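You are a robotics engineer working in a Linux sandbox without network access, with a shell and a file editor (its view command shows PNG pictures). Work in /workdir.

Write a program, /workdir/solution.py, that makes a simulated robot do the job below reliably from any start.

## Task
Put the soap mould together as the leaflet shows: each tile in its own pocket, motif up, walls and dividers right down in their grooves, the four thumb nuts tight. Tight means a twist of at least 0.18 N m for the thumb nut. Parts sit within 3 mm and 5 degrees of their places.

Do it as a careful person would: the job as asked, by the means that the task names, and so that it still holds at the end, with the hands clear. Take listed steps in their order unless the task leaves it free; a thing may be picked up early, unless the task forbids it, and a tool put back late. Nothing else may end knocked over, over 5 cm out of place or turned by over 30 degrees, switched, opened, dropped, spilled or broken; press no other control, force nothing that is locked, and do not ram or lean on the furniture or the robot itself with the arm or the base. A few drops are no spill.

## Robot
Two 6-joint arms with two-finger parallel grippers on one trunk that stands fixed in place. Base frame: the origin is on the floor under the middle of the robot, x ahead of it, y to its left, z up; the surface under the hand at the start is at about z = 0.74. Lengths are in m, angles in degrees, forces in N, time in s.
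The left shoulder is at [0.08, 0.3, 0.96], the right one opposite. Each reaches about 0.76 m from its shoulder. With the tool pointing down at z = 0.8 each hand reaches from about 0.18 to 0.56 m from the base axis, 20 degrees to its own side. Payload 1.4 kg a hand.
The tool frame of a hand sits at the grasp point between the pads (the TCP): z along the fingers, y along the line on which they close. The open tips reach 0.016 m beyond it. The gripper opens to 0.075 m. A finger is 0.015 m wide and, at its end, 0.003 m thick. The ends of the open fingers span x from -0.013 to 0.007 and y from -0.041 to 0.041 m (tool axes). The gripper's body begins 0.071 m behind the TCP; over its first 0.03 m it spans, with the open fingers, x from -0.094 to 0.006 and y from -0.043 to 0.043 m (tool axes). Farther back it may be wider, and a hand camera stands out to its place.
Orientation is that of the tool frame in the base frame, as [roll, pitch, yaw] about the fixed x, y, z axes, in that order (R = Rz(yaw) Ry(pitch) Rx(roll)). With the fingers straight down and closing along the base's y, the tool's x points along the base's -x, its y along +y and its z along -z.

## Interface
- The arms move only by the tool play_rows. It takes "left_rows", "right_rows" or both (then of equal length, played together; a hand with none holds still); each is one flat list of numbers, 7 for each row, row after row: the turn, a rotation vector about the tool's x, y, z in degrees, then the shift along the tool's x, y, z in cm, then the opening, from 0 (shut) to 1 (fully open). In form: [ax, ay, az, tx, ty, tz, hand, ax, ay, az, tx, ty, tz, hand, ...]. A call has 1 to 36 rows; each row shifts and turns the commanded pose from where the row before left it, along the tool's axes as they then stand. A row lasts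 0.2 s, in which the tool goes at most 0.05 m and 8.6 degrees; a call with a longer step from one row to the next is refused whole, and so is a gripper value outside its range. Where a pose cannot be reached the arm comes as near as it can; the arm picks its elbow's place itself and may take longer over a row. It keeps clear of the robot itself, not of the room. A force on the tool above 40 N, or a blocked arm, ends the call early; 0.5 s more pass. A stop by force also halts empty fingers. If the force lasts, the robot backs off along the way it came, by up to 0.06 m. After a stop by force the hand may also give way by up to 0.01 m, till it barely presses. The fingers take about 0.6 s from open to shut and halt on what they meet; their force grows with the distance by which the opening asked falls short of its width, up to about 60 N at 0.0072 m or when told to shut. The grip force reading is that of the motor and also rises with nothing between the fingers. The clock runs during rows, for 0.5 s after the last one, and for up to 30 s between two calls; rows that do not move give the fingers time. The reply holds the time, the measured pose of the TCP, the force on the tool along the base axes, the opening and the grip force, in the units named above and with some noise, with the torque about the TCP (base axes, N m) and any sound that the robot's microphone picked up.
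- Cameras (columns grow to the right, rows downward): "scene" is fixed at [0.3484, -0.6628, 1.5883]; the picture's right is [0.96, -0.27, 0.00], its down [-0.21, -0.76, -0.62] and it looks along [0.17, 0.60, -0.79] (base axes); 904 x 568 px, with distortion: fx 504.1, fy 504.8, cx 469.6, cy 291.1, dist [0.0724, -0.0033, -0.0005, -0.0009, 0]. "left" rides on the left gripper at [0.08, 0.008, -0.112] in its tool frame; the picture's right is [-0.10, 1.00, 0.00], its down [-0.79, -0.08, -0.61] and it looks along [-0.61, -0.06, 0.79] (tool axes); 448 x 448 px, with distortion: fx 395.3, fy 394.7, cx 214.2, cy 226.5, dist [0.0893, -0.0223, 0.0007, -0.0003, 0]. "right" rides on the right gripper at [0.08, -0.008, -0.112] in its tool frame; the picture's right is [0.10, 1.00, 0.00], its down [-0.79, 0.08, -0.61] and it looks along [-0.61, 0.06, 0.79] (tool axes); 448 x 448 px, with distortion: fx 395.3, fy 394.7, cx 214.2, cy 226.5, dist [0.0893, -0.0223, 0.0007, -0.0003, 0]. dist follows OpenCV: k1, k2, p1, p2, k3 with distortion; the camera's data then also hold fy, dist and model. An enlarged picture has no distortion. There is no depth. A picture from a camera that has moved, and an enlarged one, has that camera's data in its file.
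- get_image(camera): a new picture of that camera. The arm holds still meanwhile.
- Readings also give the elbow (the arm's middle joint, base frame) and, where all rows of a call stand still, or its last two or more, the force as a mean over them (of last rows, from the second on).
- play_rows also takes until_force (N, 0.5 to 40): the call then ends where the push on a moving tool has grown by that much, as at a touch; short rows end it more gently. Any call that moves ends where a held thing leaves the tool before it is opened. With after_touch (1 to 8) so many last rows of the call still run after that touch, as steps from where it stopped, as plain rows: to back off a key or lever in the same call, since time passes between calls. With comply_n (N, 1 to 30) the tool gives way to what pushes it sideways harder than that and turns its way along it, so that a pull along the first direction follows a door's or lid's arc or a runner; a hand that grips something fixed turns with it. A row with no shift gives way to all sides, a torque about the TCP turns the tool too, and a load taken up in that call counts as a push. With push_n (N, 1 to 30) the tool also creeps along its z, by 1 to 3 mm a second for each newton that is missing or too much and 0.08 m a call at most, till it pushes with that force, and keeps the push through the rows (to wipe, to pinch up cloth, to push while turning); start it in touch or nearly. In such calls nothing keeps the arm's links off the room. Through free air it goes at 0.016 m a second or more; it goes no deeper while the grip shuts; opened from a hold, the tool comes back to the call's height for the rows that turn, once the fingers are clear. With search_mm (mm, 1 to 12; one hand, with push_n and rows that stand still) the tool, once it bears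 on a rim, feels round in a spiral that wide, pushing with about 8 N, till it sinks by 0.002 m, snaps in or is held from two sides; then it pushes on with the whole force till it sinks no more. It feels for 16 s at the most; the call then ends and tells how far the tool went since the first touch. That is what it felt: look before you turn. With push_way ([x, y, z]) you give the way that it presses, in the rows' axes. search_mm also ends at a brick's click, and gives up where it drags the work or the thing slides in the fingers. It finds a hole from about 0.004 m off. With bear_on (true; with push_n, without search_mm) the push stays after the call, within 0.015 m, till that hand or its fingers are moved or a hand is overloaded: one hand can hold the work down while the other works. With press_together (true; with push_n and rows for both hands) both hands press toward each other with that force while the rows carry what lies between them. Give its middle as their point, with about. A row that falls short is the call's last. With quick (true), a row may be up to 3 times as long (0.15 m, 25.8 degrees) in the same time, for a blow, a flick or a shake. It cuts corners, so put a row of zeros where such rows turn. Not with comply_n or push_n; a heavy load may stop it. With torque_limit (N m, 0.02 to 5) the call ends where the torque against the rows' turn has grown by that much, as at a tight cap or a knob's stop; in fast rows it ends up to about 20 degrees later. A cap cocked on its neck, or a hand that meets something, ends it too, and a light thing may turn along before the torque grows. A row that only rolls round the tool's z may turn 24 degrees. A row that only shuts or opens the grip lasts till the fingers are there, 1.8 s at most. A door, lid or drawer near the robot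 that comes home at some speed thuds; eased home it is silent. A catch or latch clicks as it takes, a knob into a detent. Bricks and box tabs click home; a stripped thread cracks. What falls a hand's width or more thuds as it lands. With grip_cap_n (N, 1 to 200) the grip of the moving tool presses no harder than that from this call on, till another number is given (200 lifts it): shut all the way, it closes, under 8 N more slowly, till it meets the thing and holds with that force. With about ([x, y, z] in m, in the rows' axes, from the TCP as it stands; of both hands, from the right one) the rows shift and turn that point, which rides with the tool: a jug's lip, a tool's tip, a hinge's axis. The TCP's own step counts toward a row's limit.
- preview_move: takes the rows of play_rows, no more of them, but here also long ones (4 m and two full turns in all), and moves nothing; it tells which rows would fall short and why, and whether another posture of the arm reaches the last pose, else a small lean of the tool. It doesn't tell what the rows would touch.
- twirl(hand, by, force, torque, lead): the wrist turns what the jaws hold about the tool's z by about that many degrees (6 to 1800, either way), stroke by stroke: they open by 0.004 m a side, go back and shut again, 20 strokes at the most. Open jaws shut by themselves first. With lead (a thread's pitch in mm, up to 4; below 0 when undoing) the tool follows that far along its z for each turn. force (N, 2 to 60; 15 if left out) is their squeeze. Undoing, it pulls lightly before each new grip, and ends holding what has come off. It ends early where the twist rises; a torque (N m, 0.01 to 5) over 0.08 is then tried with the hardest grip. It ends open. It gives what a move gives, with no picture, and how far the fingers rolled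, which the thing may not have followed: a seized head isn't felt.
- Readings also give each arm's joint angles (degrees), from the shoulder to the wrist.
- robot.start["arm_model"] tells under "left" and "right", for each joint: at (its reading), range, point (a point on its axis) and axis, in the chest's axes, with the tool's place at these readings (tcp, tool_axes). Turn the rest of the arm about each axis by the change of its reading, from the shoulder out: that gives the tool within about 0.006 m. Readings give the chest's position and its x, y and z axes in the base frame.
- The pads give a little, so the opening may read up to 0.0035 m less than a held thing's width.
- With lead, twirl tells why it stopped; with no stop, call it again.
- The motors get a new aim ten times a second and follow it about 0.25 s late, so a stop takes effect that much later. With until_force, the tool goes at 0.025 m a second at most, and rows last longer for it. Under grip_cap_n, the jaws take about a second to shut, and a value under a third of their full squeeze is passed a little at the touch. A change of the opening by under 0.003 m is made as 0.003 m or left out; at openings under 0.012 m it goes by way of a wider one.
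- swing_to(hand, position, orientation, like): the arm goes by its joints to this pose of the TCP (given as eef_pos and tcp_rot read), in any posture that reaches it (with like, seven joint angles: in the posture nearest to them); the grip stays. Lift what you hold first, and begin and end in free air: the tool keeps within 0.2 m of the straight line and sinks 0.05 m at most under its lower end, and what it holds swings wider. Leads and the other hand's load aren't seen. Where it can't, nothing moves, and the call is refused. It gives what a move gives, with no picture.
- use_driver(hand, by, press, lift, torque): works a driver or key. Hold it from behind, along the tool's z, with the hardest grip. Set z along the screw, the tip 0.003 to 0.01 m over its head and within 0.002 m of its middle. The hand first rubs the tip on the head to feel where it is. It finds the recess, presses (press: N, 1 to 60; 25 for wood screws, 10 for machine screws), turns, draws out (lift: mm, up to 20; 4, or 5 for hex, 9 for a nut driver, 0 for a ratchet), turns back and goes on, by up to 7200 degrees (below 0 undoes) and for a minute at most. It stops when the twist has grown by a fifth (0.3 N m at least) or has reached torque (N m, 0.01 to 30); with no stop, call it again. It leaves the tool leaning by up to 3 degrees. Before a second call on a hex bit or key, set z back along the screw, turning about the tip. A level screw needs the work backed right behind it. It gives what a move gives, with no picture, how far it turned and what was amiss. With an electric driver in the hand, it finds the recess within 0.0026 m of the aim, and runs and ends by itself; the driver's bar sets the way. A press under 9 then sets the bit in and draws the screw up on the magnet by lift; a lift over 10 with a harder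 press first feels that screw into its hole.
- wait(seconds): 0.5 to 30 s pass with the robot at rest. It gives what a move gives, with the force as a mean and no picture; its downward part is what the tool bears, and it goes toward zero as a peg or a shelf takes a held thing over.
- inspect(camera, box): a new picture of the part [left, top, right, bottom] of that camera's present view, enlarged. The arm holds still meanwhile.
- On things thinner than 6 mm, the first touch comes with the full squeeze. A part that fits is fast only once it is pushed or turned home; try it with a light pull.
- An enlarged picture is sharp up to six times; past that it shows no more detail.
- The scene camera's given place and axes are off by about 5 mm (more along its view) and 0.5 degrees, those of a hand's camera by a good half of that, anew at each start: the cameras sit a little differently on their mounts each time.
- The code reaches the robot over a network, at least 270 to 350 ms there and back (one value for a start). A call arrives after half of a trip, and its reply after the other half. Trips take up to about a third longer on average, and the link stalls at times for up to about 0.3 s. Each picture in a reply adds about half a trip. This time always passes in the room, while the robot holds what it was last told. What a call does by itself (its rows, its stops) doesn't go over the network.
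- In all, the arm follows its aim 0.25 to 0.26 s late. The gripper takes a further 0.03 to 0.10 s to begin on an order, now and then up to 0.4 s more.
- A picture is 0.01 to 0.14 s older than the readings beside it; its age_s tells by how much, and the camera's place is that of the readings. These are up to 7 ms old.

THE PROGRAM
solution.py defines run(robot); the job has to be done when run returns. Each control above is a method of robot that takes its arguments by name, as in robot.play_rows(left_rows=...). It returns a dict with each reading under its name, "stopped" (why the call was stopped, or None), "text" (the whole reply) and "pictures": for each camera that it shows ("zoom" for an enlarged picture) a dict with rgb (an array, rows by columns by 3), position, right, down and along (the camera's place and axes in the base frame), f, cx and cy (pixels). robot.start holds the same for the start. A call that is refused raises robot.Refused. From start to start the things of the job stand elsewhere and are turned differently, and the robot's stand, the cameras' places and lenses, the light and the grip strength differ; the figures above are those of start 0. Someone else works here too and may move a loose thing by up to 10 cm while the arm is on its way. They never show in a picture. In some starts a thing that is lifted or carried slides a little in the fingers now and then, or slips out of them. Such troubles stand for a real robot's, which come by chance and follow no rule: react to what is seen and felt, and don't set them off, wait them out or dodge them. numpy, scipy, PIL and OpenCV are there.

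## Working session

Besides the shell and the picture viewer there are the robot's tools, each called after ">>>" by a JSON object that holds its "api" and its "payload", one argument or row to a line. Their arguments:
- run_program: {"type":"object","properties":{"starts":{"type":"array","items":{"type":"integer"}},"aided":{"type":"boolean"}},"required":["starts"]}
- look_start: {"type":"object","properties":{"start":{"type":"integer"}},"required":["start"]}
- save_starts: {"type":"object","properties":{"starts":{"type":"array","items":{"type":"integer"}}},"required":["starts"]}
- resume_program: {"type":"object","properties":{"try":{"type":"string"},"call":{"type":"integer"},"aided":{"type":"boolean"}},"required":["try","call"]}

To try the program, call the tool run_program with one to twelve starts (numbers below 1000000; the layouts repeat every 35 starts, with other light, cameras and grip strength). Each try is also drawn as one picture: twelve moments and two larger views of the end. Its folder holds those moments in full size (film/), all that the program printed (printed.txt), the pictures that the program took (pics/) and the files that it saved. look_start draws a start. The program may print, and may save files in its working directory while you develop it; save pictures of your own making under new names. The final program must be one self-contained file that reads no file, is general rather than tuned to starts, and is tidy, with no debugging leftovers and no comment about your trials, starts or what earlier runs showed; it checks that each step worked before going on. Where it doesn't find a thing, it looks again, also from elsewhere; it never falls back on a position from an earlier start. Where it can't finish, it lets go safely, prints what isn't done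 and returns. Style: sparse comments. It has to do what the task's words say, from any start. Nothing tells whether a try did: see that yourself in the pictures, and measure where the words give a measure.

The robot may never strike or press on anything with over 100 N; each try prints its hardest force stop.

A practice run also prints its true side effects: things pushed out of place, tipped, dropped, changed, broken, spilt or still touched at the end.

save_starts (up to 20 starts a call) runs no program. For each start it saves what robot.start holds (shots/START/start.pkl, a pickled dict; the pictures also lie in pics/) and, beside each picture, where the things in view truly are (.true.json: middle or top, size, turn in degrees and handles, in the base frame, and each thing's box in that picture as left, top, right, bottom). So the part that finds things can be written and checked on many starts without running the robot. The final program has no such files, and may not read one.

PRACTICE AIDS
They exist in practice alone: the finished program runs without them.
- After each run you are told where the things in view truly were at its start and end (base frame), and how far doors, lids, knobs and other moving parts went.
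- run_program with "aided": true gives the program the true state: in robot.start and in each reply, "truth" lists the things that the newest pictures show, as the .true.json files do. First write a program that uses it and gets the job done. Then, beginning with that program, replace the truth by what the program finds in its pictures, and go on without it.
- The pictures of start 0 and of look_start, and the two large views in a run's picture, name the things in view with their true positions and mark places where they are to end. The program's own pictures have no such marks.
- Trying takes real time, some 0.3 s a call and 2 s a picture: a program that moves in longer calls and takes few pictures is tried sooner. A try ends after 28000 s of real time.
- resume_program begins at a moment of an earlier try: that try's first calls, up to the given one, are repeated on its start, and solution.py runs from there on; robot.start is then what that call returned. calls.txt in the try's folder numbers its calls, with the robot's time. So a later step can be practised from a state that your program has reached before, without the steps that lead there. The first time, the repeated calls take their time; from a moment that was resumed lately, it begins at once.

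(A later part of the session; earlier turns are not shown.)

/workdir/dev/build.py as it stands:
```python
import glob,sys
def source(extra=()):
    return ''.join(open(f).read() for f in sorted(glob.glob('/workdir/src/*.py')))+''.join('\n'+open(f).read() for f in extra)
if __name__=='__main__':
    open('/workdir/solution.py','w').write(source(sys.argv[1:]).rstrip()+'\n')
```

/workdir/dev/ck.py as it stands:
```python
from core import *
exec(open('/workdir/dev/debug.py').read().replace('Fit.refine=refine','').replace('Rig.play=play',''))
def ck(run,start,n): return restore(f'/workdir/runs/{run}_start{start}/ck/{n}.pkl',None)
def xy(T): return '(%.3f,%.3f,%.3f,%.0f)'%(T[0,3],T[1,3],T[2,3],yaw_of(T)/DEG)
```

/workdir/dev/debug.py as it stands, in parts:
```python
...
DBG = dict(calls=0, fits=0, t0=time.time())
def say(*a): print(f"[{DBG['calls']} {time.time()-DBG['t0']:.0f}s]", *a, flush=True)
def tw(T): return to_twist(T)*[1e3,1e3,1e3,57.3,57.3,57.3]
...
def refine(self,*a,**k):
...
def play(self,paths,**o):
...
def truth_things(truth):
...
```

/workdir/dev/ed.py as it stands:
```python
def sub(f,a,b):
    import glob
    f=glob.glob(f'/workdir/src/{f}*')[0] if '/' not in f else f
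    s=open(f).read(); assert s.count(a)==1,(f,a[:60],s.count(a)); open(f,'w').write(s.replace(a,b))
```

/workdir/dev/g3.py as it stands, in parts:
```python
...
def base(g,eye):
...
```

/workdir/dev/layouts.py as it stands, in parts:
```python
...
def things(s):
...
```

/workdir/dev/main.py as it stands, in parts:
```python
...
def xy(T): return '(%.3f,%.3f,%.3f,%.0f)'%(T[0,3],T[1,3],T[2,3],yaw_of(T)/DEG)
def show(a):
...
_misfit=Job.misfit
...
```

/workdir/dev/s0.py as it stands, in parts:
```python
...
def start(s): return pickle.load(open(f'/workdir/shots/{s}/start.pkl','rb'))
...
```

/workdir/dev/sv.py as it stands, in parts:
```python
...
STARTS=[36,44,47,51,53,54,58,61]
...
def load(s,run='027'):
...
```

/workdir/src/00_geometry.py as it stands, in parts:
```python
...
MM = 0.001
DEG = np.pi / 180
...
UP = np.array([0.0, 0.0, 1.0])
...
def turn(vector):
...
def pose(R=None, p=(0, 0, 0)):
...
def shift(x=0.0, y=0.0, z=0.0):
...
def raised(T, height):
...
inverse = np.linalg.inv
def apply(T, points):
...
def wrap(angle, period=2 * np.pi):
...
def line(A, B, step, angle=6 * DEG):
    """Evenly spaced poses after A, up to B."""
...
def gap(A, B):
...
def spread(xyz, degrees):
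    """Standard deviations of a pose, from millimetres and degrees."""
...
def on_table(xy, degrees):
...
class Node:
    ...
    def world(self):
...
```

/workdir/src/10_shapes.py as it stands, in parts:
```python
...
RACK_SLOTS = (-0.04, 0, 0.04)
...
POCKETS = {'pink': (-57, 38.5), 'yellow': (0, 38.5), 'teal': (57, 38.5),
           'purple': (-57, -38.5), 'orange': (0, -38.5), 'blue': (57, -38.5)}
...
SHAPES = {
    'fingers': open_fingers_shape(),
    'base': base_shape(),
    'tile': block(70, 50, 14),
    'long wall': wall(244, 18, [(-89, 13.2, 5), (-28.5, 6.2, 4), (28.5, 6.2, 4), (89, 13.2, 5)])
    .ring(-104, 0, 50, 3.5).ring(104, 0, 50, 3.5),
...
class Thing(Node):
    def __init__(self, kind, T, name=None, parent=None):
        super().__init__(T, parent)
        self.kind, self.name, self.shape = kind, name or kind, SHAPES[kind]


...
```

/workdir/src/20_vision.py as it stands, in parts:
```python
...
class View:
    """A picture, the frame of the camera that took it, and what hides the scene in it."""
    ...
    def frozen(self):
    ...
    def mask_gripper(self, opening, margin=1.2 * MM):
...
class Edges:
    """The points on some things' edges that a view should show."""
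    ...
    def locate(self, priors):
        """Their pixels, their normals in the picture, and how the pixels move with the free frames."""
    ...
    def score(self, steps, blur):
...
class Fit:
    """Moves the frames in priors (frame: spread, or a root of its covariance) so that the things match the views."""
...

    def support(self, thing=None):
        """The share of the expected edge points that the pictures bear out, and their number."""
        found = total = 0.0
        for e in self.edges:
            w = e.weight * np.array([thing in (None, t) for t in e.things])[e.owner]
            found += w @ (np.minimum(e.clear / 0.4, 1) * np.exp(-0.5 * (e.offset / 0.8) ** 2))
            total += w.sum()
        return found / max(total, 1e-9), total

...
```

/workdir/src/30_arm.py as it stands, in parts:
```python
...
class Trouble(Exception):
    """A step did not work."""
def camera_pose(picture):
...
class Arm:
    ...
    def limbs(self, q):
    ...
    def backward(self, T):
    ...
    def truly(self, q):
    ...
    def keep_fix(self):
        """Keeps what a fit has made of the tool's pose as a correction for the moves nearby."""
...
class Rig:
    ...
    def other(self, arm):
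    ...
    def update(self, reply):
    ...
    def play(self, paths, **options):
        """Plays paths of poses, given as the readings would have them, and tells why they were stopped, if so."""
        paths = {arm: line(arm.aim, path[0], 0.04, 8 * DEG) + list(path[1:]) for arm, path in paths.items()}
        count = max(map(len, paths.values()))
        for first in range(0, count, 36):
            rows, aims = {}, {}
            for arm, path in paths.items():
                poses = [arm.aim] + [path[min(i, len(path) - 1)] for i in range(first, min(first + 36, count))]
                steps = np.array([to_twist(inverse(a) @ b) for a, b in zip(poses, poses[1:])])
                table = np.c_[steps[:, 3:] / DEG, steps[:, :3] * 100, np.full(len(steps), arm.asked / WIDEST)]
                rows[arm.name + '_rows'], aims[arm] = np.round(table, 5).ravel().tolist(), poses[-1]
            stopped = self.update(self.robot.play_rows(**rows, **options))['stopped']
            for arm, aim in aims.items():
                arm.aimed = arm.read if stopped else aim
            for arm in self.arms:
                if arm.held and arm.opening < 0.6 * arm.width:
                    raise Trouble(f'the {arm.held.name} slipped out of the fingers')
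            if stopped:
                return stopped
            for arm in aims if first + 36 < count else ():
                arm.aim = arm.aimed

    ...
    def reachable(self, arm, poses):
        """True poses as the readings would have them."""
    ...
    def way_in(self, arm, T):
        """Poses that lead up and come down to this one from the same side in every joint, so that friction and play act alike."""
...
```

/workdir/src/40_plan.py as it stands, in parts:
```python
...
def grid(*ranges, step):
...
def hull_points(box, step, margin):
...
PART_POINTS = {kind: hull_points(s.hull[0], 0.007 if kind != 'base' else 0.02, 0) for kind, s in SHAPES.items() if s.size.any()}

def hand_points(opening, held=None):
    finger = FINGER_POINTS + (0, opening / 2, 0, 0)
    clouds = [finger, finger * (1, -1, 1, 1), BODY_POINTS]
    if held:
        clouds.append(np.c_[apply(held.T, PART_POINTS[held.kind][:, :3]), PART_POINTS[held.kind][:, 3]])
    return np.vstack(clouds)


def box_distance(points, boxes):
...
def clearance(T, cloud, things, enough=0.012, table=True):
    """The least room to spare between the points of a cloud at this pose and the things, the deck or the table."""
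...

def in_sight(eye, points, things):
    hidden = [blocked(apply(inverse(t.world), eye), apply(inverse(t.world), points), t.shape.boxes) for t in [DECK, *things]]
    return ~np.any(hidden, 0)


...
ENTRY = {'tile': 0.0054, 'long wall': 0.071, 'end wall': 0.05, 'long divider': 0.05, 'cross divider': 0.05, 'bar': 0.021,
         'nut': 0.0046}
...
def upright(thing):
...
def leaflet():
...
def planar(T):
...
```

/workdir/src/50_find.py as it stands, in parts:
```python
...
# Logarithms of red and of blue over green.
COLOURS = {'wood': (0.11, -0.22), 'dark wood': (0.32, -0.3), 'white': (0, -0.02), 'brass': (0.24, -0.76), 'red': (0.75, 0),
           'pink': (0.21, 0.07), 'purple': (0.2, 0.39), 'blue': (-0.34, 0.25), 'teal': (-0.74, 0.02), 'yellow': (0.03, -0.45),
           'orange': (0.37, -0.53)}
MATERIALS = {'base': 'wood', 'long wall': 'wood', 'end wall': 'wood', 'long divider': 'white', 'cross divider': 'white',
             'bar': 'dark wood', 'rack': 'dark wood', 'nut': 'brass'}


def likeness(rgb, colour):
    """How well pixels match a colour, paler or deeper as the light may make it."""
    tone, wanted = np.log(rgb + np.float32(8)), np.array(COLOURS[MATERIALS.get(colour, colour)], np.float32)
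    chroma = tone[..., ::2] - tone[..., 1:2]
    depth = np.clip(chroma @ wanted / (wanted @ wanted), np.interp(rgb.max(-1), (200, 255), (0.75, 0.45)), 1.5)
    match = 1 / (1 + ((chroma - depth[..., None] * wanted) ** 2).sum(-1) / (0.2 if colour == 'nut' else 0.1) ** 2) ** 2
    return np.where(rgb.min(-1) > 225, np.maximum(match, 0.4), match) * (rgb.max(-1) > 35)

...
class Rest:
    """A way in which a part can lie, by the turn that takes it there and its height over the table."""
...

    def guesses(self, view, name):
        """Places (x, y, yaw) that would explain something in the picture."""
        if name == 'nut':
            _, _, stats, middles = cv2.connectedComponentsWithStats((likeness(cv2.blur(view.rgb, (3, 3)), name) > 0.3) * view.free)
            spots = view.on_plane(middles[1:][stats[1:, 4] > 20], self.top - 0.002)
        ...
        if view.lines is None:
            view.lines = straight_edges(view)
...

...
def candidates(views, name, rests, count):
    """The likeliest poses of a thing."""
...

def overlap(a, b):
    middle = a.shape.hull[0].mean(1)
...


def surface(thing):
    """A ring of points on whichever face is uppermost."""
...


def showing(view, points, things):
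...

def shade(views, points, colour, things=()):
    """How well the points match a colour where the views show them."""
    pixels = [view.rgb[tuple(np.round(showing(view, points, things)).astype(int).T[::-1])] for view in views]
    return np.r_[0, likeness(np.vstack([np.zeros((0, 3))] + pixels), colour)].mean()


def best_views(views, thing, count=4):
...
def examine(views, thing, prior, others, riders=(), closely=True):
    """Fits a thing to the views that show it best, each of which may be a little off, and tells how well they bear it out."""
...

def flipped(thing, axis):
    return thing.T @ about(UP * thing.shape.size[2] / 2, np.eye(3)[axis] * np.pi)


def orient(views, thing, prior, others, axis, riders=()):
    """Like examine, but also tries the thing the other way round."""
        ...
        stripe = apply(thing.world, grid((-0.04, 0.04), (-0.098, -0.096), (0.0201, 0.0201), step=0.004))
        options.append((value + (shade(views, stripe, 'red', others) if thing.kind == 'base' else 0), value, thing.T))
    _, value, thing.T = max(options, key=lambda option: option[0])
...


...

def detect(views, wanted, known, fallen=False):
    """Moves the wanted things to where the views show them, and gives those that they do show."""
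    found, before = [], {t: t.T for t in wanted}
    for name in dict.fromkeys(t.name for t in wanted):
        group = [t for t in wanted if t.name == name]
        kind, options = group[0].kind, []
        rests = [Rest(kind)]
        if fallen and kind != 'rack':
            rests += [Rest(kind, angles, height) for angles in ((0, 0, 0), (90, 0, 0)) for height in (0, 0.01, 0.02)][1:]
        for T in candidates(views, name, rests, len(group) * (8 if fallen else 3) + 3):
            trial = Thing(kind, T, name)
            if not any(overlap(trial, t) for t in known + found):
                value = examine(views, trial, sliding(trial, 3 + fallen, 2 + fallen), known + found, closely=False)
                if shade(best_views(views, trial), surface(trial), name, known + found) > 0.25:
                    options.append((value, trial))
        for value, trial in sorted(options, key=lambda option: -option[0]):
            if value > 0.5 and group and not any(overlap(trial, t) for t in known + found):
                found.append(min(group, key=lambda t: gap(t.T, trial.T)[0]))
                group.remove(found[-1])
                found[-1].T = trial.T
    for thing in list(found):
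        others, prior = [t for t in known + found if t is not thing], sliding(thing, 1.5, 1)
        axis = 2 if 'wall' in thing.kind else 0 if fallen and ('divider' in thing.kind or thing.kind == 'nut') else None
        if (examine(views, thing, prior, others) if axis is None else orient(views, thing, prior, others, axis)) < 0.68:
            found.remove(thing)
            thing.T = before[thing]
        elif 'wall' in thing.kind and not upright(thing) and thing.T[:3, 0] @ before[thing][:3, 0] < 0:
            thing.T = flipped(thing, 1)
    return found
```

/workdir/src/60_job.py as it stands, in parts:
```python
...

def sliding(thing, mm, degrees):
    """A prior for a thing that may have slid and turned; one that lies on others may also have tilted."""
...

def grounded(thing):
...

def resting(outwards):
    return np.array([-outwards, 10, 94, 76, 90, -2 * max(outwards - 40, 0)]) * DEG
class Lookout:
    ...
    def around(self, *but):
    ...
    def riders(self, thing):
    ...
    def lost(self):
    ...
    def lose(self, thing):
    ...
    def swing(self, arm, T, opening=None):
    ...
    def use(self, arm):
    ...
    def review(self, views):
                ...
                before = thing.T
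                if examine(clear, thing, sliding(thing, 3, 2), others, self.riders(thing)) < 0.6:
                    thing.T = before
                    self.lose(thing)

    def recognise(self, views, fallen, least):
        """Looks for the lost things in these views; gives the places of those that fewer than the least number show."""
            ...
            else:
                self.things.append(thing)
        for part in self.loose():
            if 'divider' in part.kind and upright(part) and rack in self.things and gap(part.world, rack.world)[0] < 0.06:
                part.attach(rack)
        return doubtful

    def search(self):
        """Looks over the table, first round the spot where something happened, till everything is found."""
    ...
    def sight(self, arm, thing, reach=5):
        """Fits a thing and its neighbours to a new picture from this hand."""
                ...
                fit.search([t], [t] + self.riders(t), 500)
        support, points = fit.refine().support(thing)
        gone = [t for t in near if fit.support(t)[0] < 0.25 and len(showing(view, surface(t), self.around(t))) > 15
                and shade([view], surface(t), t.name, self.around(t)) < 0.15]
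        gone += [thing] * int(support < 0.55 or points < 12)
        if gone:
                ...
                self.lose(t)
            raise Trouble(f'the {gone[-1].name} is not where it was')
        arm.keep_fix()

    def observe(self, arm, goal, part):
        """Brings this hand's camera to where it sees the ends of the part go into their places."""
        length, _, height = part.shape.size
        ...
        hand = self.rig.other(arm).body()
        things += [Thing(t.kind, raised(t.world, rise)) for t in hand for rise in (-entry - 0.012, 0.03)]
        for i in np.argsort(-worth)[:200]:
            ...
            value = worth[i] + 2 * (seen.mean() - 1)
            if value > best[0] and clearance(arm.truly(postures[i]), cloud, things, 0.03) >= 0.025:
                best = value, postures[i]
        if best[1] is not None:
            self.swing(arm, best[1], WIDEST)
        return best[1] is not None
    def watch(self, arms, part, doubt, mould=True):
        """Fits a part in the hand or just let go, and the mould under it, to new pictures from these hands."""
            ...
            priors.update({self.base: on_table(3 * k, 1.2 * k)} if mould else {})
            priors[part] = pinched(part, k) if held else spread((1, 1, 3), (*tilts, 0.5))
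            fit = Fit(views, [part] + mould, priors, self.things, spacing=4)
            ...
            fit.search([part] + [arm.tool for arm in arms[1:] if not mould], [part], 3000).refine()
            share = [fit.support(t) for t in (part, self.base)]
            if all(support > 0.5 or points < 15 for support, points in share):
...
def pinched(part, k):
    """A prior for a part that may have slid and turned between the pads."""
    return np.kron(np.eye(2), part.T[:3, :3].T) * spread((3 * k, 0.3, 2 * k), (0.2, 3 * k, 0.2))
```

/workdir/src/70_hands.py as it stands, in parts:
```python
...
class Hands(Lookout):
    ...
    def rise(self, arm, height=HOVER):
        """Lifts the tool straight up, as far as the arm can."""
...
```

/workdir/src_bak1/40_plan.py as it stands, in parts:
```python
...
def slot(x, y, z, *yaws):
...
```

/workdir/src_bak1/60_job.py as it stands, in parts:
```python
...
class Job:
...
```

```bash
cd /workdir/dev && cat sv.py; cat > rv.py <<'E'
from ck import *
def run_views(run,start,job,lo,hi):
    """Views from a run's saved pictures, posed by the job's calibration."""
    d=f'/workdir/runs/{run}_start{start}/pics/'; out=[]
    for f in sorted(glob.glob(d+'*.png'),key=lambda f:int(f.split('/')[-1].split('_')[0])):
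        n,cam=f.split('/')[-1][:-4].split('_')
        if not lo<=int(n)<=hi or cam not in('left','right'): continue
        arm=getattr(job.rig,cam); p=json.load(open(f[:-3]+'json')); p['rgb']=cv2.imread(f)[...,::-1].copy()
        p0=json.load(open(d+f'000_{cam}.json')); st=pickle.load(open(f'/workdir/shots/{start%35}/start.pkl','rb'))
        r,pi,y=np.array(st[cam+'_tcp_rot'])*DEG; T0=pose(turn((0,0,y))@turn((0,pi,0))@turn((r,0,0)),st[cam+'_eef_pos'])
        mount=inverse(T0)@camera_pose(st['pictures'][cam]); q=arm.backward(camera_pose(p)@inverse(mount))
        arm.fix=np.eye(4); arm.tool.T=arm.truly(q); v=View(p,arm.camera,[]).mask_gripper(0.075).frozen(); v.n=int(n); out.append(v)
    return out
def layout_truth(start):
    seen={}
    for f in glob.glob(f'/workdir/shots/{start%35}/pics/*.true.json'):
        d=json.load(open(f))
        for t in (d if isinstance(d,list) else d['things']): seen[(t['name'],tuple(t['centre'][:2]))]=t
    return truth_things(list(seen.values()))
def first_ck(run,start): return min(int(f.split('/')[-1][:-4]) for f in glob.glob(f'/workdir/runs/{run}_start{start}/ck/*.pkl'))
def survey(run,start):
    n=first_ck(run,start); job=ck(run,start,n); L=open(f'/workdir/runs/{run}_start{start}/printed.txt').read()
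    import re; lo=int(re.search(r'\[(\d+) \d+s\] > search',L)[1]); return job,run_views(run,start,job,lo+2,n+1)
E
cat > q3.py <<'E'
from rv import *
import sv
def faces(thing):
    size=thing.shape.size; P=[]
    for axis in range(3):
        for s in (1,-1):
            g=grid(*[(s*(size[a]/2+0.0005),)*2 if a==axis else (-0.3*size[a],0.3*size[a]) for a in range(3)],step=0.007); P.append(g+UP*size[2]/2)
    return apply(thing.world,np.vstack(P))
def tint(views,thing,others):
    P=faces(thing); z=0
    for v in views:
        rgb=v.rgb[tuple(np.round(showing(v,P,[thing]+others)).astype(int).T[::-1])].astype(float)
        z+=(rgb@np.exp(2j*np.pi/3*np.arange(3))*np.where(rgb.max(1)<245,1,0.1)).sum() if len(rgb) else 0
    return z
def report(s,V,truth):
    o=[]
    for c in POCKETS:
        t=[t for t in truth if t.name==c]
        if not t: o.append('-'); continue
        t=t[0]; val=examine(V,t,on_table(4,1.5),[u for u in truth if u is not t]); oth=[u for u in truth if u is not t]
        z=tint(V,t,oth); per=[np.angle(w)/DEG for w in (tint([v],t,oth) for v in V) if abs(w)>300]
        o.append('%s %.2f %4.0f [%.0f %.0f] %5.0f'%(c[:3],val,np.angle(z)/DEG,min(per,default=0),max(per,default=0),abs(z)))
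    print(s,' | '.join(o),flush=True)
for s in (0,6,8,14,24,30):
    job,V=survey('031',s); report(s,V,layout_truth(s))
for s in sv.STARTS:
    D=sv.load(s); report(s,D['hand'],D['truth'])
E
python q3.py
```

```text
from core import *
STARTS=[36,44,47,51,53,54,58,61]
def mk(d):
    v=View(d,Node(d['C']),[Thing(k,T) for k,T in d['screens']],spread(1.3,.22) if d['rgb'].shape[1]<500 else spread((3,3,12),.3)); v.free=np.unpackbits(d['free'])[:v.free.size].reshape(v.free.shape); return v
def load(s,run='027'):
    o=pickle.load(open(f'/workdir/runs/{run}_start{s}/log.pkl','rb'))
    return dict(scene=mk(o['scene']),zoom=mk(o['zoom']),hand=[mk(d) for d in o['hand']],cal=[mk(d) for d in o['cal']],truth=truth_things(o['truth']))
if __name__=='__main__':
    D=load(int(sys.argv[1])); t=time.time(); D['hand'][0].edge_maps(2); print(time.time()-t)
    sheet([v.rgb[...,::-1] for v in D['hand']]+[D['zoom'].rgb[:,166:737,::-1]],'/workdir/pics/s.png',5,300)
0 pin 0.87  -15 [-18 1]  3731 | yel 0.91   55 [55 55]  5651 | tea 0.86  180 [-180 179] 29790 | pur 0.93  -92 [-95 -88] 10192 | ora 0.92   27 [23 28] 11568 | blu 0.93 -151 [-154 -146]  9046
6 pin 0.88  -11 [-15 -8]  4876 | yel 0.82   62 [51 64]  2116 | tea 0.87  179 [-180 179] 29264 | pur 0.84  -98 [-103 -95]  2305 | ora 0.84   30 [24 51] 10473 | blu 0.68 -153 [-156 -151]  5627
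8 pin 0.87  -35 [-38 -34]  2536 | yel 0.94   65 [64 67]  2194 | tea 0.81 -176 [-178 -176] 14549 | pur 0.90 -100 [-104 -98]  9021 | ora 0.90   36 [34 38]  3711 | blu 0.94 -152 [-154 -150]  7192
14 pin 0.83  -18 [-24 -14]  8475 | yel 0.86   52 [50 55]  9665 | tea 0.89 -179 [-178 180] 28508 | pur 0.88  -95 [-106 -92] 11742 | ora 0.82   27 [25 32] 16984 | blu 0.89 -150 [-153 -146] 12758
24 pin 0.85   -9 [-14 -5]  8759 | yel 0.87   52 [50 53] 12814 | tea 0.85  178 [177 178] 29464 | pur 0.86  -91 [-93 -87] 17064 | ora 0.89   26 [24 29] 36595 | blu 0.89 -150 [-151 -149] 20043
30 pin 0.91   -2 [-8 12]  4764 | yel 0.88   57 [49 62]  4428 | tea 0.88  176 [174 177] 18539 | pur 0.83  -88 [-90 -85]  5560 | ora 0.92   29 [27 32] 12958 | blu 0.90 -152 [-153 -148]  6861
36 pin 0.83  -22 [-25 -16]  9017 | yel 0.93   59 [56 63]  5348 | tea 0.83 -178 [-179 178] 37008 | pur 0.88 -102 [-109 -98] 11570 | ora 0.89   27 [23 28] 16840 | blu 0.89 -156 [-160 -149]  9994
44 pin 0.84    4 [-7 32]  3507 | yel 0.86   53 [52 54]  3840 | tea 0.87  174 [174 176] 23949 | pur 0.90  -85 [-87 -80]  5214 | ora 0.90   28 [27 29] 15689 | blu 0.79 -148 [-167 -147]  8829
47 pin 0.83  -10 [-13 -2]  4842 | yel 0.88   55 [51 62]  7045 | tea 0.83  178 [176 179] 19182 | pur 0.89  -94 [-97 -91] 10216 | ora 0.90   25 [23 28] 16868 | blu 0.83 -151 [-154 -150]  9841
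51 pin 0.83  -14 [-15 -12]  6559 | yel 0.81   52 [51 53]  6757 | tea 0.86  180 [-180 180] 13967 | pur 0.87  -95 [-94 -94]  3656 | ora 0.90   26 [26 27] 21392 | blu 0.92 -151 [-152 -148]  7287
53 pin 0.88  -23 [-24 -21]  9829 | yel 0.92   61 [58 73] 13005 | tea 0.86 -179 [-179 -178] 19972 | pur 0.88 -101 [-103 -97] 10294 | ora 0.94   32 [26 34] 22200 | blu 0.90 -161 [-163 -160]  7341
54 pin 0.86  -17 [-21 -15] 10243 | yel 0.92   56 [54 57] 15744 | tea 0.88 -180 [-180 179] 18973 | pur 0.84 -101 [-102 -99]  4323 | ora 0.87   28 [26 29] 24354 | blu 0.86 -148 [-150 -146] 31541
58 pin 0.87  -21 [-21 -16]  7379 | yel 0.77   59 [59 59]  1864 | tea 0.85 -179 [-179 180] 25572 | pur 0.84  -97 [-102 -95]  9766 | ora 0.92   32 [32 32]  6479 | blu 0.69 -151 [-151 -151]  3642
61 pin 0.87  -21 [-23 -17] 11273 | yel 0.90   53 [50 54] 18638 | tea 0.88 -177 [-178 -177] 27642 | pur 0.90  -99 [-110 -97] 13153 | ora 0.91   26 [26 28] 34827 | blu 0.92 -149 [-150 -145] 16004
```

```bash
cd /workdir && cp -r src /tmp/src_031 && cat > /tmp/e1.py <<'E'
from ed import sub
# ---- colours
sub('50','''COLOURS = {'wood': (0.11, -0.22), 'dark wood': (0.32, -0.3), 'white': (0, -0.02), 'brass': (0.24, -0.76), 'red': (0.75, 0),
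           'pink': (0.21, 0.07), 'purple': (0.2, 0.39), 'blue': (-0.34, 0.25), 'teal': (-0.74, 0.02), 'yellow': (0.03, -0.45),
           'orange': (0.37, -0.53)}
MATERIALS = {'base': 'wood', 'long wall': 'wood', 'end wall': 'wood', 'long divider': 'white', 'cross divider': 'white',
             'bar': 'dark wood', 'rack': 'dark wood', 'nut': 'brass'}


def likeness(rgb, colour):
    """How well pixels match a colour, paler or deeper as the light may make it."""
    tone, wanted = np.log(rgb + np.float32(8)), np.array(COLOURS[MATERIALS.get(colour, colour)], np.float32)
    chroma = tone[..., ::2] - tone[..., 1:2]
    depth = np.clip(chroma @ wanted / (wanted @ wanted), np.interp(rgb.max(-1), (200, 255), (0.75, 0.45)), 1.5)
    match = 1 / (1 + ((chroma - depth[..., None] * wanted) ** 2).sum(-1) / (0.2 if colour == 'nut' else 0.1) ** 2) ** 2
    return''','''WOOD, DARK_WOOD, WHITE = [(0.11, -0.22)], [(0.32, -0.3)], [(0, -0.02)]
COLOURS = {'base': WOOD, 'long wall': WOOD, 'end wall': WOOD, 'long divider': WHITE, 'cross divider': WHITE,
           'bar': DARK_WOOD, 'rack': DARK_WOOD, 'nut': [(0.24, -0.76)], 'stripe': [(0.75, 0)],
           'tile': [(0.21, 0.07), (0.2, 0.39), (-0.34, 0.25), (-0.74, 0.02), (0.03, -0.45), (0.37, -0.53)]}
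HUES = {'pink': -15, 'orange': 29, 'yellow': 56, 'teal': 179, 'blue': 208, 'purple': 265}


def likeness(rgb, kind):
    """How well pixels match the colour of a kind of thing, paler or deeper as the light may make it."""
    tone, palest, match = np.log(rgb + np.float32(8)), np.interp(rgb.max(-1), (200, 255), (0.75, 0.45)), 0
    chroma = tone[..., ::2] - tone[..., 1:2]
    for wanted in np.array(COLOURS[kind], np.float32):
        depth = np.clip(chroma @ wanted / (wanted @ wanted), palest, 1.5)
        miss = ((chroma - depth[..., None] * wanted) ** 2).sum(-1) / (0.2 if kind == 'nut' else 0.1) ** 2
        match = np.maximum(match, 1 / (1 + miss) ** 2)
    return''')
s=open('/workdir/src/50_find.py').read()
a=s.index('    def guesses(self, view, name)'); b=s.index('def overlap(')
blk=s[a:b].replace('name','kind')
s=s[:a]+blk+s[b:]
open('/workdir/src/50_find.py','w').write(s)
sub('50','''def surface(thing):''','''def possible(thing, others):
    """Whether a thing could lie like that: on the table or on another, but neither in it nor right over its like."""
    if any(overlap(thing, t) or t.kind == thing.kind and abs(planar(t.world)[0] - planar(thing.world)[0]) < 0.015 for t in others):
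        return False
    return grounded(thing) or clearance(raised(thing.world, -0.005), PART_POINTS[thing.kind], others, table=False) < 0


def surface(thing):''')
sub('50','''def shade(views, points, colour, things=()):
    """How well the points match a colour where the views show them."""
    pixels = [view.rgb[tuple(np.round(showing(view, points, things)).astype(int).T[::-1])] for view in views]
    return np.r_[0, likeness(np.vstack([np.zeros((0, 3))] + pixels), colour)].mean()
''','''def colours_at(views, points, things):
    pixels = [view.rgb[tuple(np.round(showing(view, points, things)).astype(int).T[::-1])] for view in views]
    return np.vstack([np.zeros((0, 3))] + pixels)


def shade(views, points, kind, things=()):
    """How well the points match a kind's colour where the views show them."""
    return np.r_[0, likeness(colours_at(views, points, things), kind)].mean()


def tint(views, tile, things):
    """A complex number whose angle is the tile's hue. The sides count too, since glare may wash out the top."""
    size = tile.shape.size
    faces = [grid(*[(side * (size[a] / 2 + 0.0005),) * 2 if a == axis else (-0.3 * size[a], 0.3 * size[a]) for a in range(3)], step=0.007)
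             for axis in range(3) for side in (1, -1)]
    rgb = colours_at(views, apply(tile.world, np.vstack(faces) + UP * size[2] / 2), [tile, *things])
    return (rgb @ np.exp(2j * np.pi / 3 * np.arange(3)) * np.where(rgb.max(1) < 245, 1, 0.1)).sum()
''')
sub('50',"shade(views, stripe, 'red', others)","shade(views, stripe, 'stripe', others)")
s=open('/workdir/src/50_find.py').read()
a=s.index('def detect(')
s=s[:a]+'''def detect(views, wanted, known, fallen=False):
    """Moves the wanted things to where the views show them, and gives those that they do show."""
    found, before = [], {t: t.T for t in wanted}
    for kind in dict.fromkeys(t.kind for t in wanted):
        group, options, rests = [t for t in wanted if t.kind == kind], [], [Rest(kind)]
        if fallen and kind != 'rack':
            rests += [Rest(kind, angles, height) for angles in ((0, 0, 0), (90, 0, 0)) for height in (0, 0.012, 0.025)][1:]
        for T in candidates(views, kind, rests, len(group) * (8 if fallen else 3) + 3):
            trial = Thing(kind, T)
            if not any(overlap(trial, t) for t in known + found):
                value = examine(views, trial, sliding(trial, 3 + fallen, 2 + fallen), known + found, closely=False)
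                if shade(best_views(views, trial), surface(trial), kind, known + found) > 0.25:
                    options.append((value + 0.05 * grounded(trial), trial))
        for value, trial in sorted(options, key=lambda option: -option[0]):
            if value > 0.5 and group and possible(trial, known + found):
                found.append(min(group, key=lambda t: gap(t.T, trial.T)[0]))
                group.remove(found[-1])
                found[-1].T = trial.T
    for thing in list(found):
        others, prior = [t for t in known + found if t is not thing], sliding(thing, 1.5, 1)
        axis = 2 if 'wall' in thing.kind else 0 if fallen and ('divider' in thing.kind or thing.kind == 'nut') else None
        value = examine(views, thing, prior, others) if axis is None else orient(views, thing, prior, others, axis)
        if value < (0.56 if thing.kind == 'nut' else 0.66) or not possible(thing, others):
            found.remove(thing)
            thing.T = before[thing]
        elif 'wall' in thing.kind and not upright(thing) and thing.T[:3, 0] @ before[thing][:3, 0] < 0:
            thing.T = flipped(thing, 1)
    return found
'''
open('/workdir/src/50_find.py','w').write(s)
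# grounded / sliding move to the planning part
s=open('/workdir/src/60_job.py').read()
a=s.index('def sliding('); b=s.index('def resting(')
blk=s[a:b]; open('/workdir/src/60_job.py','w').write(s[:a]+s[b:])
sub('50','def overlap(a, b):',blk+'def overlap(a, b):')
sub('20','''    def support(self, thing=None):
        """The share of the expected edge points that the pictures bear out, and their number."""''','''    def support(self, *things):
        """The share of the expected edge points (of these things) that the pictures bear out, and their number."""''')
sub('20','np.array([thing in (None, t) for t in e.things])','np.array([not things or t in things for t in e.things])')
sub('10',"self.kind, self.name, self.shape = kind, name or kind, SHAPES[kind]","self.kind, self.name, self.shape, self.tint = kind, name or kind, SHAPES[kind], 0")
sub('60','''                if examine(clear, thing, sliding(thing, 3, 2), others, self.riders(thing)) < 0.6:
                    thing.T = before
                    self.lose(thing)
''','''                value = examine(clear, thing, sliding(thing, 3, 2), others, self.riders(thing))
                if value < (0.56 if thing.kind == 'nut' else 0.62):
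                    thing.T = before
                    if value < 0.4 or thing.kind != 'nut' or shade(clear, surface(thing), 'nut', others) < 0.25:
                        self.lose(thing)

    def identify(self, tile, views):
        """Gives a tile the colour, of those not yet in the mould, that it has shown so far."""
        tile.tint += tint(views, tile, self.things)
        rivals = [t for t in self.parts if t.kind == 'tile' and t.parent is not self.base]
        like = min(rivals, key=lambda t: abs(wrap(np.angle(tile.tint) - HUES[t.name] * DEG)))
        tile.name, like.name = like.name, tile.name
''')
sub('60','''            else:
                self.things.append(thing)
''','''            else:
                self.things.append(thing)
                if thing.kind == 'tile':
                    thing.tint = 0
                    self.identify(thing, views)
''')
sub('60',"and shade([view], surface(t), t.name, self.around(t)) < 0.15]","and shade([view], surface(t), t.kind, self.around(t)) < 0.15]")
sub('60',"gone += [thing] * int(support < 0.55 or points < 12)","gone += [thing] * int(support < (0.45 if thing.kind == 'nut' else 0.55) or points < 12)")
sub('60','''            raise Trouble(f'the {gone[-1].name} is not where it was')
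        arm.keep_fix()
''','''            raise Trouble(f'the {gone[-1].name} is not where it was')
        arm.keep_fix()
        if thing.kind == 'tile':
            self.identify(thing, [view])
''')
E
PYTHONPATH=dev python /tmp/e1.py && cat > dev/q4.py <<'E'
from rv import *
import sv,resource
def test(s,V,truth):
    t0=time.time(); job=Job.__new__(Job); job.steps=leaflet(); job.slots=sum(job.steps,[]); job.base,job.rack=Thing('base',np.eye(4)),Thing('rack',np.eye(4))
    job.parts=[Thing(slot.kind,np.eye(4),slot.name) for slot in job.slots]
    for part,y in zip([p for p in job.parts if 'divider' in p.kind],RACK_SLOTS): part.parent,part.T=job.rack,shift(y=y,z=0.006)
    job.things=[]; job.recognise(V,False,1); first=[t.name for t in job.lost()]
    if job.lost(): job.recognise(V,True,1)
    bad=[]
    for th in job.things:
        U=[u for u in truth if u.name==th.name]
        if th.kind in('rack',) or not U: continue
        d=min(gap(th.world,u.world)[0] for u in U)
        if d>0.012 and (th.kind!='nut' or not grounded(th)): bad.append((th.name,xy(th.world)))
    print(s,'first lost',first,'lost',[t.name for t in job.lost()],'BAD',bad,'%.0fs'%(time.time()-t0),flush=True)
for s in (6,0,8,14,24,30):
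    job,V=survey('031',s); test(s,V[:12],layout_truth(s))
for s in sv.STARTS:
    D=sv.load(s); test(s,D['hand'],D['truth'])
E
cd dev && timeout 550 python q4.py
```

```text
6 first lost ['long wall'] lost ['long wall'] BAD [] 13s
0 first lost ['long wall', 'long wall', 'end wall', 'nut'] lost ['long wall', 'long wall', 'end wall', 'nut'] BAD [('pink', '(0.435,-0.261,0.740,179)'), ('end wall', '(0.499,0.333,0.740,-98)'), ('bar', '(0.573,-0.255,0.740,-89)')] 17s
8 first lost ['rack'] lost ['rack'] BAD [('blue', '(0.269,-0.383,0.740,167)'), ('yellow', '(0.252,-0.484,0.740,42)'), ('pink', '(0.365,-0.442,0.740,-53)'), ('purple', '(0.288,-0.304,0.740,171)'), ('orange', '(0.270,-0.592,0.740,-5)'), ('teal', '(0.509,-0.319,0.740,-23)'), ('long wall', '(0.223,0.217,0.740,87)'), ('bar', '(0.478,-0.565,0.740,-104)'), ('bar', '(0.607,-0.438,0.740,93)')] 13s
14 first lost [] lost [] BAD [] 11s
24 first lost ['yellow'] lost ['yellow'] BAD [] 13s
30 first lost ['rack'] lost ['rack'] BAD [('base', '(0.417,0.039,0.740,-92)'), ('orange', '(0.362,-0.372,0.740,-54)'), ('pink', '(0.369,-0.261,0.740,-19)'), ('teal', '(0.405,-0.144,0.740,13)'), ('blue', '(0.262,-0.288,0.740,-96)'), ('purple', '(0.252,-0.180,0.740,163)'), ('end wall', '(0.414,0.297,0.740,-70)'), ('bar', '(0.559,-0.306,0.740,72)'), ('bar', '(0.603,-0.013,0.740,-88)')] 13s
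36 first lost [] lost [] BAD [] 16s
44 first lost ['long wall'] lost ['long wall'] BAD [] 17s
47 first lost [] lost [] BAD [] 14s
51 first lost ['nut', 'nut'] lost ['nut', 'nut'] BAD [] 16s
53 first lost [] lost [] BAD [] 16s
54 first lost [] lost [] BAD [] 13s
58 first lost ['blue', 'long wall'] lost ['blue', 'long wall'] BAD [] 16s
61 first lost [] lost [] BAD [] 16s
```

```bash
cd /workdir/dev && cat > q5.py <<'E'
from rv import *
import sv
def split(views,thing,prior,others):
    views=best_views(views,thing); cameras={view.camera:view.doubt for view in views}
    fit=Fit(views,[thing],{thing:prior,**cameras},others,spacing=4)
    fit.search([thing,*cameras] if len(views)==1 else [thing],count=800)
    for c in cameras: fit.search([c],count=300)
    fit.refine((4.,3.,2.,1.5)); f=np.zeros(2); n=np.zeros(2)
    for e in fit.edges:
        g=np.minimum(e.clear/0.4,1)*np.exp(-0.5*(e.offset/0.8)**2); al=abs(e.tangent[:,0])>0.999
        for k,m in enumerate((al,~al)): f[k]+=(e.weight*g)[m].sum(); n[k]+=e.weight[m].sum()
    for c in cameras: c.T=fit.start[c]
    return f.sum()/max(n.sum(),1),f[1]/max(n[1],1),n[1]
R=[]
def test(s,V,truth):
    job=None; o=[]
    for t in [t for t in truth if t.kind in('long wall','end wall','bar')]:
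        oth=[u for u in truth if u is not t]; orient(V,t,on_table(6,1.5),oth,2); T=t.T; a=split(V,t,on_table(1.5,1),oth); b=[]
        for d in(-.058,-.04,-.015,.015,.04,.058):
            t.T=T@shift(d); b.append(split(V,t,on_table(1.5,1),oth))
        t.T=T; w=max(b); o.append('%s %.2f/%.2f/%d~%.2f/%.2f/%d'%(t.kind[0],*a,*w))
    print(s,' | '.join(o),flush=True)
for s in (8,14,30):
    job,V=survey('031',s); truth=[t for t in job.things if t.parent is None]; test(s,V[:12],truth)
for s in sv.STARTS[:5]:
    D=sv.load(s); test(s,D['hand'],D['truth'])
E
timeout 550 python q5.py
```

```text
8 l 0.80/0.69/136~0.68/0.50/135 | e 0.68/0.54/66~0.61/0.43/69 | e 0.70/0.71/37~0.55/0.31/35 | b 0.95/0.85/39~0.76/0.15/40 | b 0.84/0.85/64~0.68/0.09/49 | l 0.90/0.85/7~0.75/0.20/5
14 l 0.80/0.73/108~0.80/0.72/106 | e 0.84/0.76/31~0.67/0.52/33 | e 0.83/0.76/71~0.70/0.53/65 | b 0.88/0.81/76~0.75/0.32/69 | b 0.87/0.80/55~0.70/0.10/44 | l 0.77/0.74/86~0.68/0.62/90
30 l 0.83/0.74/144~0.71/0.59/139 | l 0.89/0.81/57~0.74/0.40/57 | e 0.86/0.78/80~0.78/0.63/79 | e 0.78/0.70/73~0.65/0.34/73 | b 0.90/0.81/57~0.65/0.09/54 | b 0.88/0.88/61~0.72/0.08/56
36 l 0.96/0.89/63~0.74/0.08/71 | e 0.90/0.79/69~0.78/0.30/74 | b 0.87/0.77/92~0.70/0.13/80 | l 0.90/0.81/142~0.86/0.68/138 | e 0.93/0.82/44~0.79/0.26/46 | b 0.81/0.79/42~0.71/0.31/42
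44 l 0.89/0.78/32~0.85/0.62/13 | e 0.93/0.80/28~0.73/0.02/27 | b 0.93/0.86/81~0.72/0.14/67 | l 0.95/0.84/70~0.69/0.12/48 | e 0.92/0.83/44~0.82/0.22/39 | b 0.87/0.82/45~0.67/0.14/54
47 l 0.89/0.87/87~0.64/0.23/59 | e 0.87/0.81/59~0.76/0.49/61 | b 0.90/0.78/50~0.74/0.21/53 | l 0.90/0.78/128~0.89/0.73/129 | e 0.87/0.86/42~0.63/0.01/40 | b 0.86/0.80/99~0.66/0.40/97
51 l 0.86/0.68/44~0.54/0.13/45 | e 0.89/0.74/11~0.71/0.04/9 | b 0.93/0.87/78~0.73/0.12/64 | l 0.80/0.70/86~0.67/0.44/67 | e 0.85/0.69/25~0.67/0.10/27 | b 0.92/0.86/89~0.77/0.30/81
53 l 0.90/0.86/99~0.69/0.25/90 | e 0.91/0.80/70~0.69/0.05/69 | b 0.90/0.84/101~0.62/0.13/94 | l 0.90/0.84/156~0.82/0.63/147 | e 0.85/0.78/59~0.79/0.49/56 | b 0.91/0.88/43~0.72/0.44/43
```

```bash
cd /workdir && grep -h -A3 "> place" runs/031_start*/printed.txt | grep "fit watch" | sed 's/  */ /g' | python -c "
import sys,re
import numpy as np
R=[]
for l in sys.stdin:
    m=re.search(r'fit watch \S+ ([a-z ]+) (\S+) \[([^\]]*)\]',l)
    if m and m[1]!='base':
        v=np.array(m[3].split(),float); R.append((abs(v[[0,2,4]]).max(),m[1],m[2],v))
R.sort(key=lambda r:-r[0]); print(len(R))
for r in R[:14]: print(r[1:])
"
```

```text
269
('bar', '0.84/248', array([-9.2, -0.5,  4.1,  0.2,  0.2,  0.4]))
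('teal', '0.71/117', array([-2.3,  0.1,  3.9, -0. ,  7.6, -0. ]))
('bar', '0.74/293', array([ 7.6,  0. ,  2.4, -0.3,  0.5,  0.1]))
('end wall', '0.71/263', array([-6.6,  0.3,  4.1,  0.6,  1.3,  0.3]))
('pink', '0.82/177', array([-2.3,  0.2, -0.9,  0.1,  5.7, -0. ]))
('long divider', '0.80/246', array([-1. , -0.1, -5.3,  0. ,  1.9, -0. ]))
('long divider', '0.80/247', array([-1. , -0.1, -5.3,  0. ,  1.9, -0. ]))
('long divider', '0.81/254', array([-0.8, -0.1, -5.2,  0.1,  1.8,  0. ]))
('long divider', '0.81/259', array([-0.8, -0.1, -5.2,  0.1,  1.8,  0. ]))
('yellow', '0.78/129', array([0.3, 0.1, 2.8, 0.1, 4.6, 0.1]))
('teal', '0.72/114', array([ 1.1,  0.1, -2.9, -0.1, -4.4, -0. ]))
('pink', '0.78/170', array([ 0.1,  0. , -1.4, -0.1, -4.1,  0.1]))
('blue', '0.79/137', array([-4. , -0.1,  3.2, -0.1, -1.7,  0. ]))
('orange', '0.89/127', array([-2.1, -0.4, -3.5,  0.1,  1.6,  0.1]))
```

```bash
cd /workdir && cat > /tmp/e2.py <<'E'
from ed import sub
sub('50','''def flipped(thing, axis):''','''def shift_along(views, thing, others):
    """Moves a long part along itself to where its ends and notches match best."""
    start, steps, scores = thing.T, np.arange(-5, 5)[:, None], {}
    for middle in np.arange(-100, 101, 10) if thing.shape.size[0] > 0.15 > thing.shape.size[1] else ():
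        thing.T = start @ shift(middle * MM)
        edges = [Edges(view, [thing], others, 4) for view in views]
        values = sum(e.locate({thing: np.eye(6, 1) * MM}).score(steps, 2.0) for e in edges if len(e.owner)) + 0 * steps[:, 0]
        scores.update(zip(middle + steps[:, 0], values))
    best = max(scores, key=lambda d: scores[d] * (1.05 if abs(d) < 5 else 1), default=0)
    thing.T = start @ shift(best * MM * (abs(best) >= 5))
    return abs(best) >= 5


def flipped(thing, axis):''')
sub('50','''        axis = 2 if 'wall' in thing.kind else''','''        shift_along(best_views(views, thing), thing, others)
        axis = 2 if 'wall' in thing.kind else''')
sub('60','''        support, points = fit.refine().support(thing)
''','''        if shift_along(fit.refine().views, thing, self.things):
            return self.sight(arm, thing, 2) if reach > 2 else None
        support, points = fit.support(thing)
''')
sub('60',"priors[part] = pinched(part, k) if held","priors[part] = pinched(part, k * k + k) if held")
sub('60',"share = [fit.support(t) for t in (part, self.base)]","share = [fit.support(part), fit.support(*mould)]")
sub('60','''                    arm.keep_fix()
                return
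''','''                    arm.keep_fix()
                return fit
''')
sub('60',"spread((3 * k, 0.3, 2 * k), (0.2, 3 * k, 0.2))","spread((2 * k, 0.3, 1.3 * k), (0.2, 2 * k, 0.2))")
sub('40','''def in_sight(''','''def apart(some, others):
    """The least room between the limbs of two arms."""
    return min(box_distance(apply(inverse(b.world) @ a.world, LIMB_POINTS[a.kind]), b.shape.boxes).min() for a in some for b in others)


def in_sight(''')
sub('40','''

def hand_points(''','''LIMB_POINTS = {kind: np.vstack([hull_points(box, 0.035, 0)[:, :3] for box in SHAPES[kind].boxes])
               for kind in ('upper arm', 'forearm', 'wrist', 'hand', 'finger')}


def hand_points(''')
sub('60','''            if value > best[0] and clearance(arm.truly(postures[i]), cloud, things, 0.03) >= 0.025:
                best = value, postures[i]
''','''            if value > best[0] and clearance(arm.truly(postures[i]), cloud, things, 0.03) >= 0.025:
                if all(apart(arm.limbs(q)[1:], things[-len(hand):] + hand) > 0.03 for q in np.linspace(postures[i], arm.q, 4)[:3]):
                    best = value, postures[i]
''')
sub('60',"for t in hand for rise in (-entry - 0.012, 0.03)]","for rise in (0.03, -entry - 0.012) for t in hand]")
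sub('30','''            stopped = self.update(self.robot.play_rows(**rows, **options))['stopped']
''','''            stopped = self.update(self.robot.play_rows(**rows, **options))['stopped']
            if 'meet the other arm' in self.reply['text']:
                raise Trouble("the arms are in each other's way")
''')
E
PYTHONPATH=dev python /tmp/e2.py; cat > dev/o.py <<'E'
DBG['quiet']=('watch',)
def place(self,arm,slot,where):
    rig, part, entry = self.rig, arm.held, ENTRY[slot.kind]
    for t in self.parts: t.tint=0
    tool_at = lambda height: raised(self.base.world @ where @ inverse(part.T), height)
    self.use(arm); self.swing(arm, tool_at(entry + 0.012)); arms=[arm]
    if self.observe(rig.other(arm), self.base.world @ where, part): arms.append(rig.other(arm))
    self.watch(arms,part,1)
    def tell(s):
        m=_misfit(self,part,where); say(s,tw(inverse(self.base.world@where)@part.world).round(1),'z %.1f..%.1f'%(m[:,2].min()*1e3,m[:,2].max()*1e3),'F',rig.reply[arm.name+'_ft_force'],xy(self.base.world)); return m[:,2].max()<0.0025
    for trial in range(24):
        self.rise(arm,0.015); self.watch(arms,part,0.6); a=trial//3*2.4
        off=shift(*0.002*np.array([np.cos(a),np.sin(a)]))
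        rig.play({arm: rig.way_in(arm,off@tool_at(entry+0.003))+rig.reachable(arm,line(off@tool_at(entry+0.003),off@tool_at(entry-0.003),0.003))})
        self.watch(arms,part,0.6)
        if tell(f'{trial} peck'): continue
        here=arm.tool.T; v=trial%3
        m=_misfit(self,part,where).mean(0); fixm=shift(*-((self.base.world@where)[:3,:3]@m)[:2])
        way=arm.read[:3,:3].T@-UP
        if v==0:
            r=rig.play({arm:[arm.read]*2},push_n=8,push_way=way.tolist(),search_mm=5); say([l for l in rig.reply['text'].split('\n') if not l.startswith(('left_','right_','chest'))])
        else:
            k=np.arange(32); c=fixm@arm.read; th=np.arctan2(fixm[1,3],fixm[0,3])+k*np.pi/4; r=0.005*(1-k/34)
            path=[shift(x,y,-0.003*(v==1))@c for x,y in zip(r*np.cos(th),r*np.sin(th))]+[raised(c,-0.003*(v==1))]
            rig.play({arm:path},**(dict(push_n=6,push_way=way.tolist()) if v==2 else {}))
        self.watch(arms,part,0.6); say('RESULT',v,tell('   after'))
    raise Stop
Job.place=place
E
python dev/build.py dev/debug.py dev/main.py dev/o.py; python dev/sum.py 031 0 300; ls runs/031_start0/ck | sort -n | head -8 | tr '\n' ' '
```

```text
031_start0 search@33 drag_base@66 yR4 !place the right arm cannot reach there@98 PUT@99 yR4 oR6 pR7 !place the right arm cannot reach there@172 PUT@173 pR5 !place the right arm cannot reach there@199 PUT@201 pR6 !place the right arm cannot reach there@230 PUT@231 pR4 !place the right arm cannot reach there@254 

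66.pkl 77.pkl 88.pkl 99.pkl 105.pkl 111.pkl 122.pkl 131.pkl 
```

>>> {"api": "resume_program", "payload": {
  "try": "031_start0",
  "call": 156
}}

```text
start 0: the program ran to its end; ended at 768 s after 235 calls; force stops 0; side effects: sm tile pink is still touched; picture: runs/039_start0/film.png
truly, at the start (base frame, m): mould base middle [0.473, 0.01, 0.786], turned -91.0 degrees; pink motif tile middle [0.427, -0.271, 0.747], turned -91.0 degrees; yellow motif tile middle [0.348, -0.412, 0.747], turned 116.0 degrees; teal motif tile middle [0.441, -0.185, 0.747], turned 20.0 degrees; purple motif tile middle [0.351, -0.167, 0.747], turned -99.0 degrees; orange motif tile middle [0.467, -0.384, 0.747], turned -172.0 degrees; blue motif tile middle [0.33, -0.288, 0.747], turned -3.0 degrees; long wall middle [0.342, 0.332, 0.765], turned -92.0 degrees; end wall middle [0.45, 0.329, 0.765], turned 86.0 degrees; cross divider middle [0.592, 0.322, 0.771], turned -95.0 degrees; clamp bar middle [0.564, -0.263, 0.745], turned -89.0 degrees; long wall middle [0.399, 0.298, 0.765], turned 87.0 degrees; end wall middle [0.494, 0.348, 0.765], turned -97.0 degrees; cross divider middle [0.632, 0.319, 0.771], turned -95.0 degrees; clamp bar middle [0.672, -0.072, 0.745], turned 79.0 degrees; long divider middle [0.553, 0.325, 0.771], turned -95.0 degrees
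truly, at the end (base frame, m): mould base middle [0.444, 0.005, 0.786], turned -85.0 degrees; pink motif tile middle [0.485, 0.072, 0.768], turned -85.0 degrees; yellow motif tile middle [0.482, 0.008, 0.762], turned 95.0 degrees; teal motif tile middle [0.441, -0.185, 0.747], turned 20.0 degrees; purple motif tile middle [0.351, -0.167, 0.747], turned -99.0 degrees; orange motif tile middle [0.406, 0.002, 0.762], turned -85.0 degrees; blue motif tile middle [0.33, -0.288, 0.747], turned -3.0 degrees; long wall middle [0.342, 0.332, 0.765], turned -92.0 degrees; end wall middle [0.45, 0.329, 0.765], turned 86.0 degrees; cross divider middle [0.592, 0.322, 0.771], turned -95.0 degrees; clamp bar middle [0.564, -0.263, 0.745], turned -89.0 degrees; long wall middle [0.399, 0.298, 0.765], turned 87.0 degrees; end wall middle [0.494, 0.348, 0.765], turned -97.0 degrees; cross divider middle [0.632, 0.319, 0.771], turned -95.0 degrees; clamp bar middle [0.672, -0.072, 0.745], turned 79.0 degrees; long divider middle [0.553, 0.325, 0.771], turned -95.0 degrees
k [ 0.9  1.1  8.4  0.1  0.2 -0.4] z 8.2..8.6 F [-1.5, -2.4, -0.2] (0.452,0.012,0.740,-85)
[389 543s]   play right 33 pos [484.51  78.2  779.32] off [ 7.88  6.74 -3.6 ] [ 1.8 -2.   0.3] F [-2.3, -2.8, 6.1] w 49.0
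[391 545s]    after [-9.9 -6.7  5.1 -1.5  3.2  0.1] z 2.5..7.7 F [-2.3, -2.8, 6.1] (0.451,0.012,0.740,-85)
[391 545s] RESULT 2 False
[391 545s] stop
[391 545s] END 2 done; MB 174 cpu 24
                                                                                                                                                                                                                                                                                                                                                                                                                                                                                                                                                                                                                                                                                                                                                                                                                                                                                                                                                                                                                                                                                                                                                                                                                                                                                                                                                                                                                                                                                                                                                                                                                                                                                                                                                                                                                                                                                                                                                                                                                                                                                                                                                                                    .
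```

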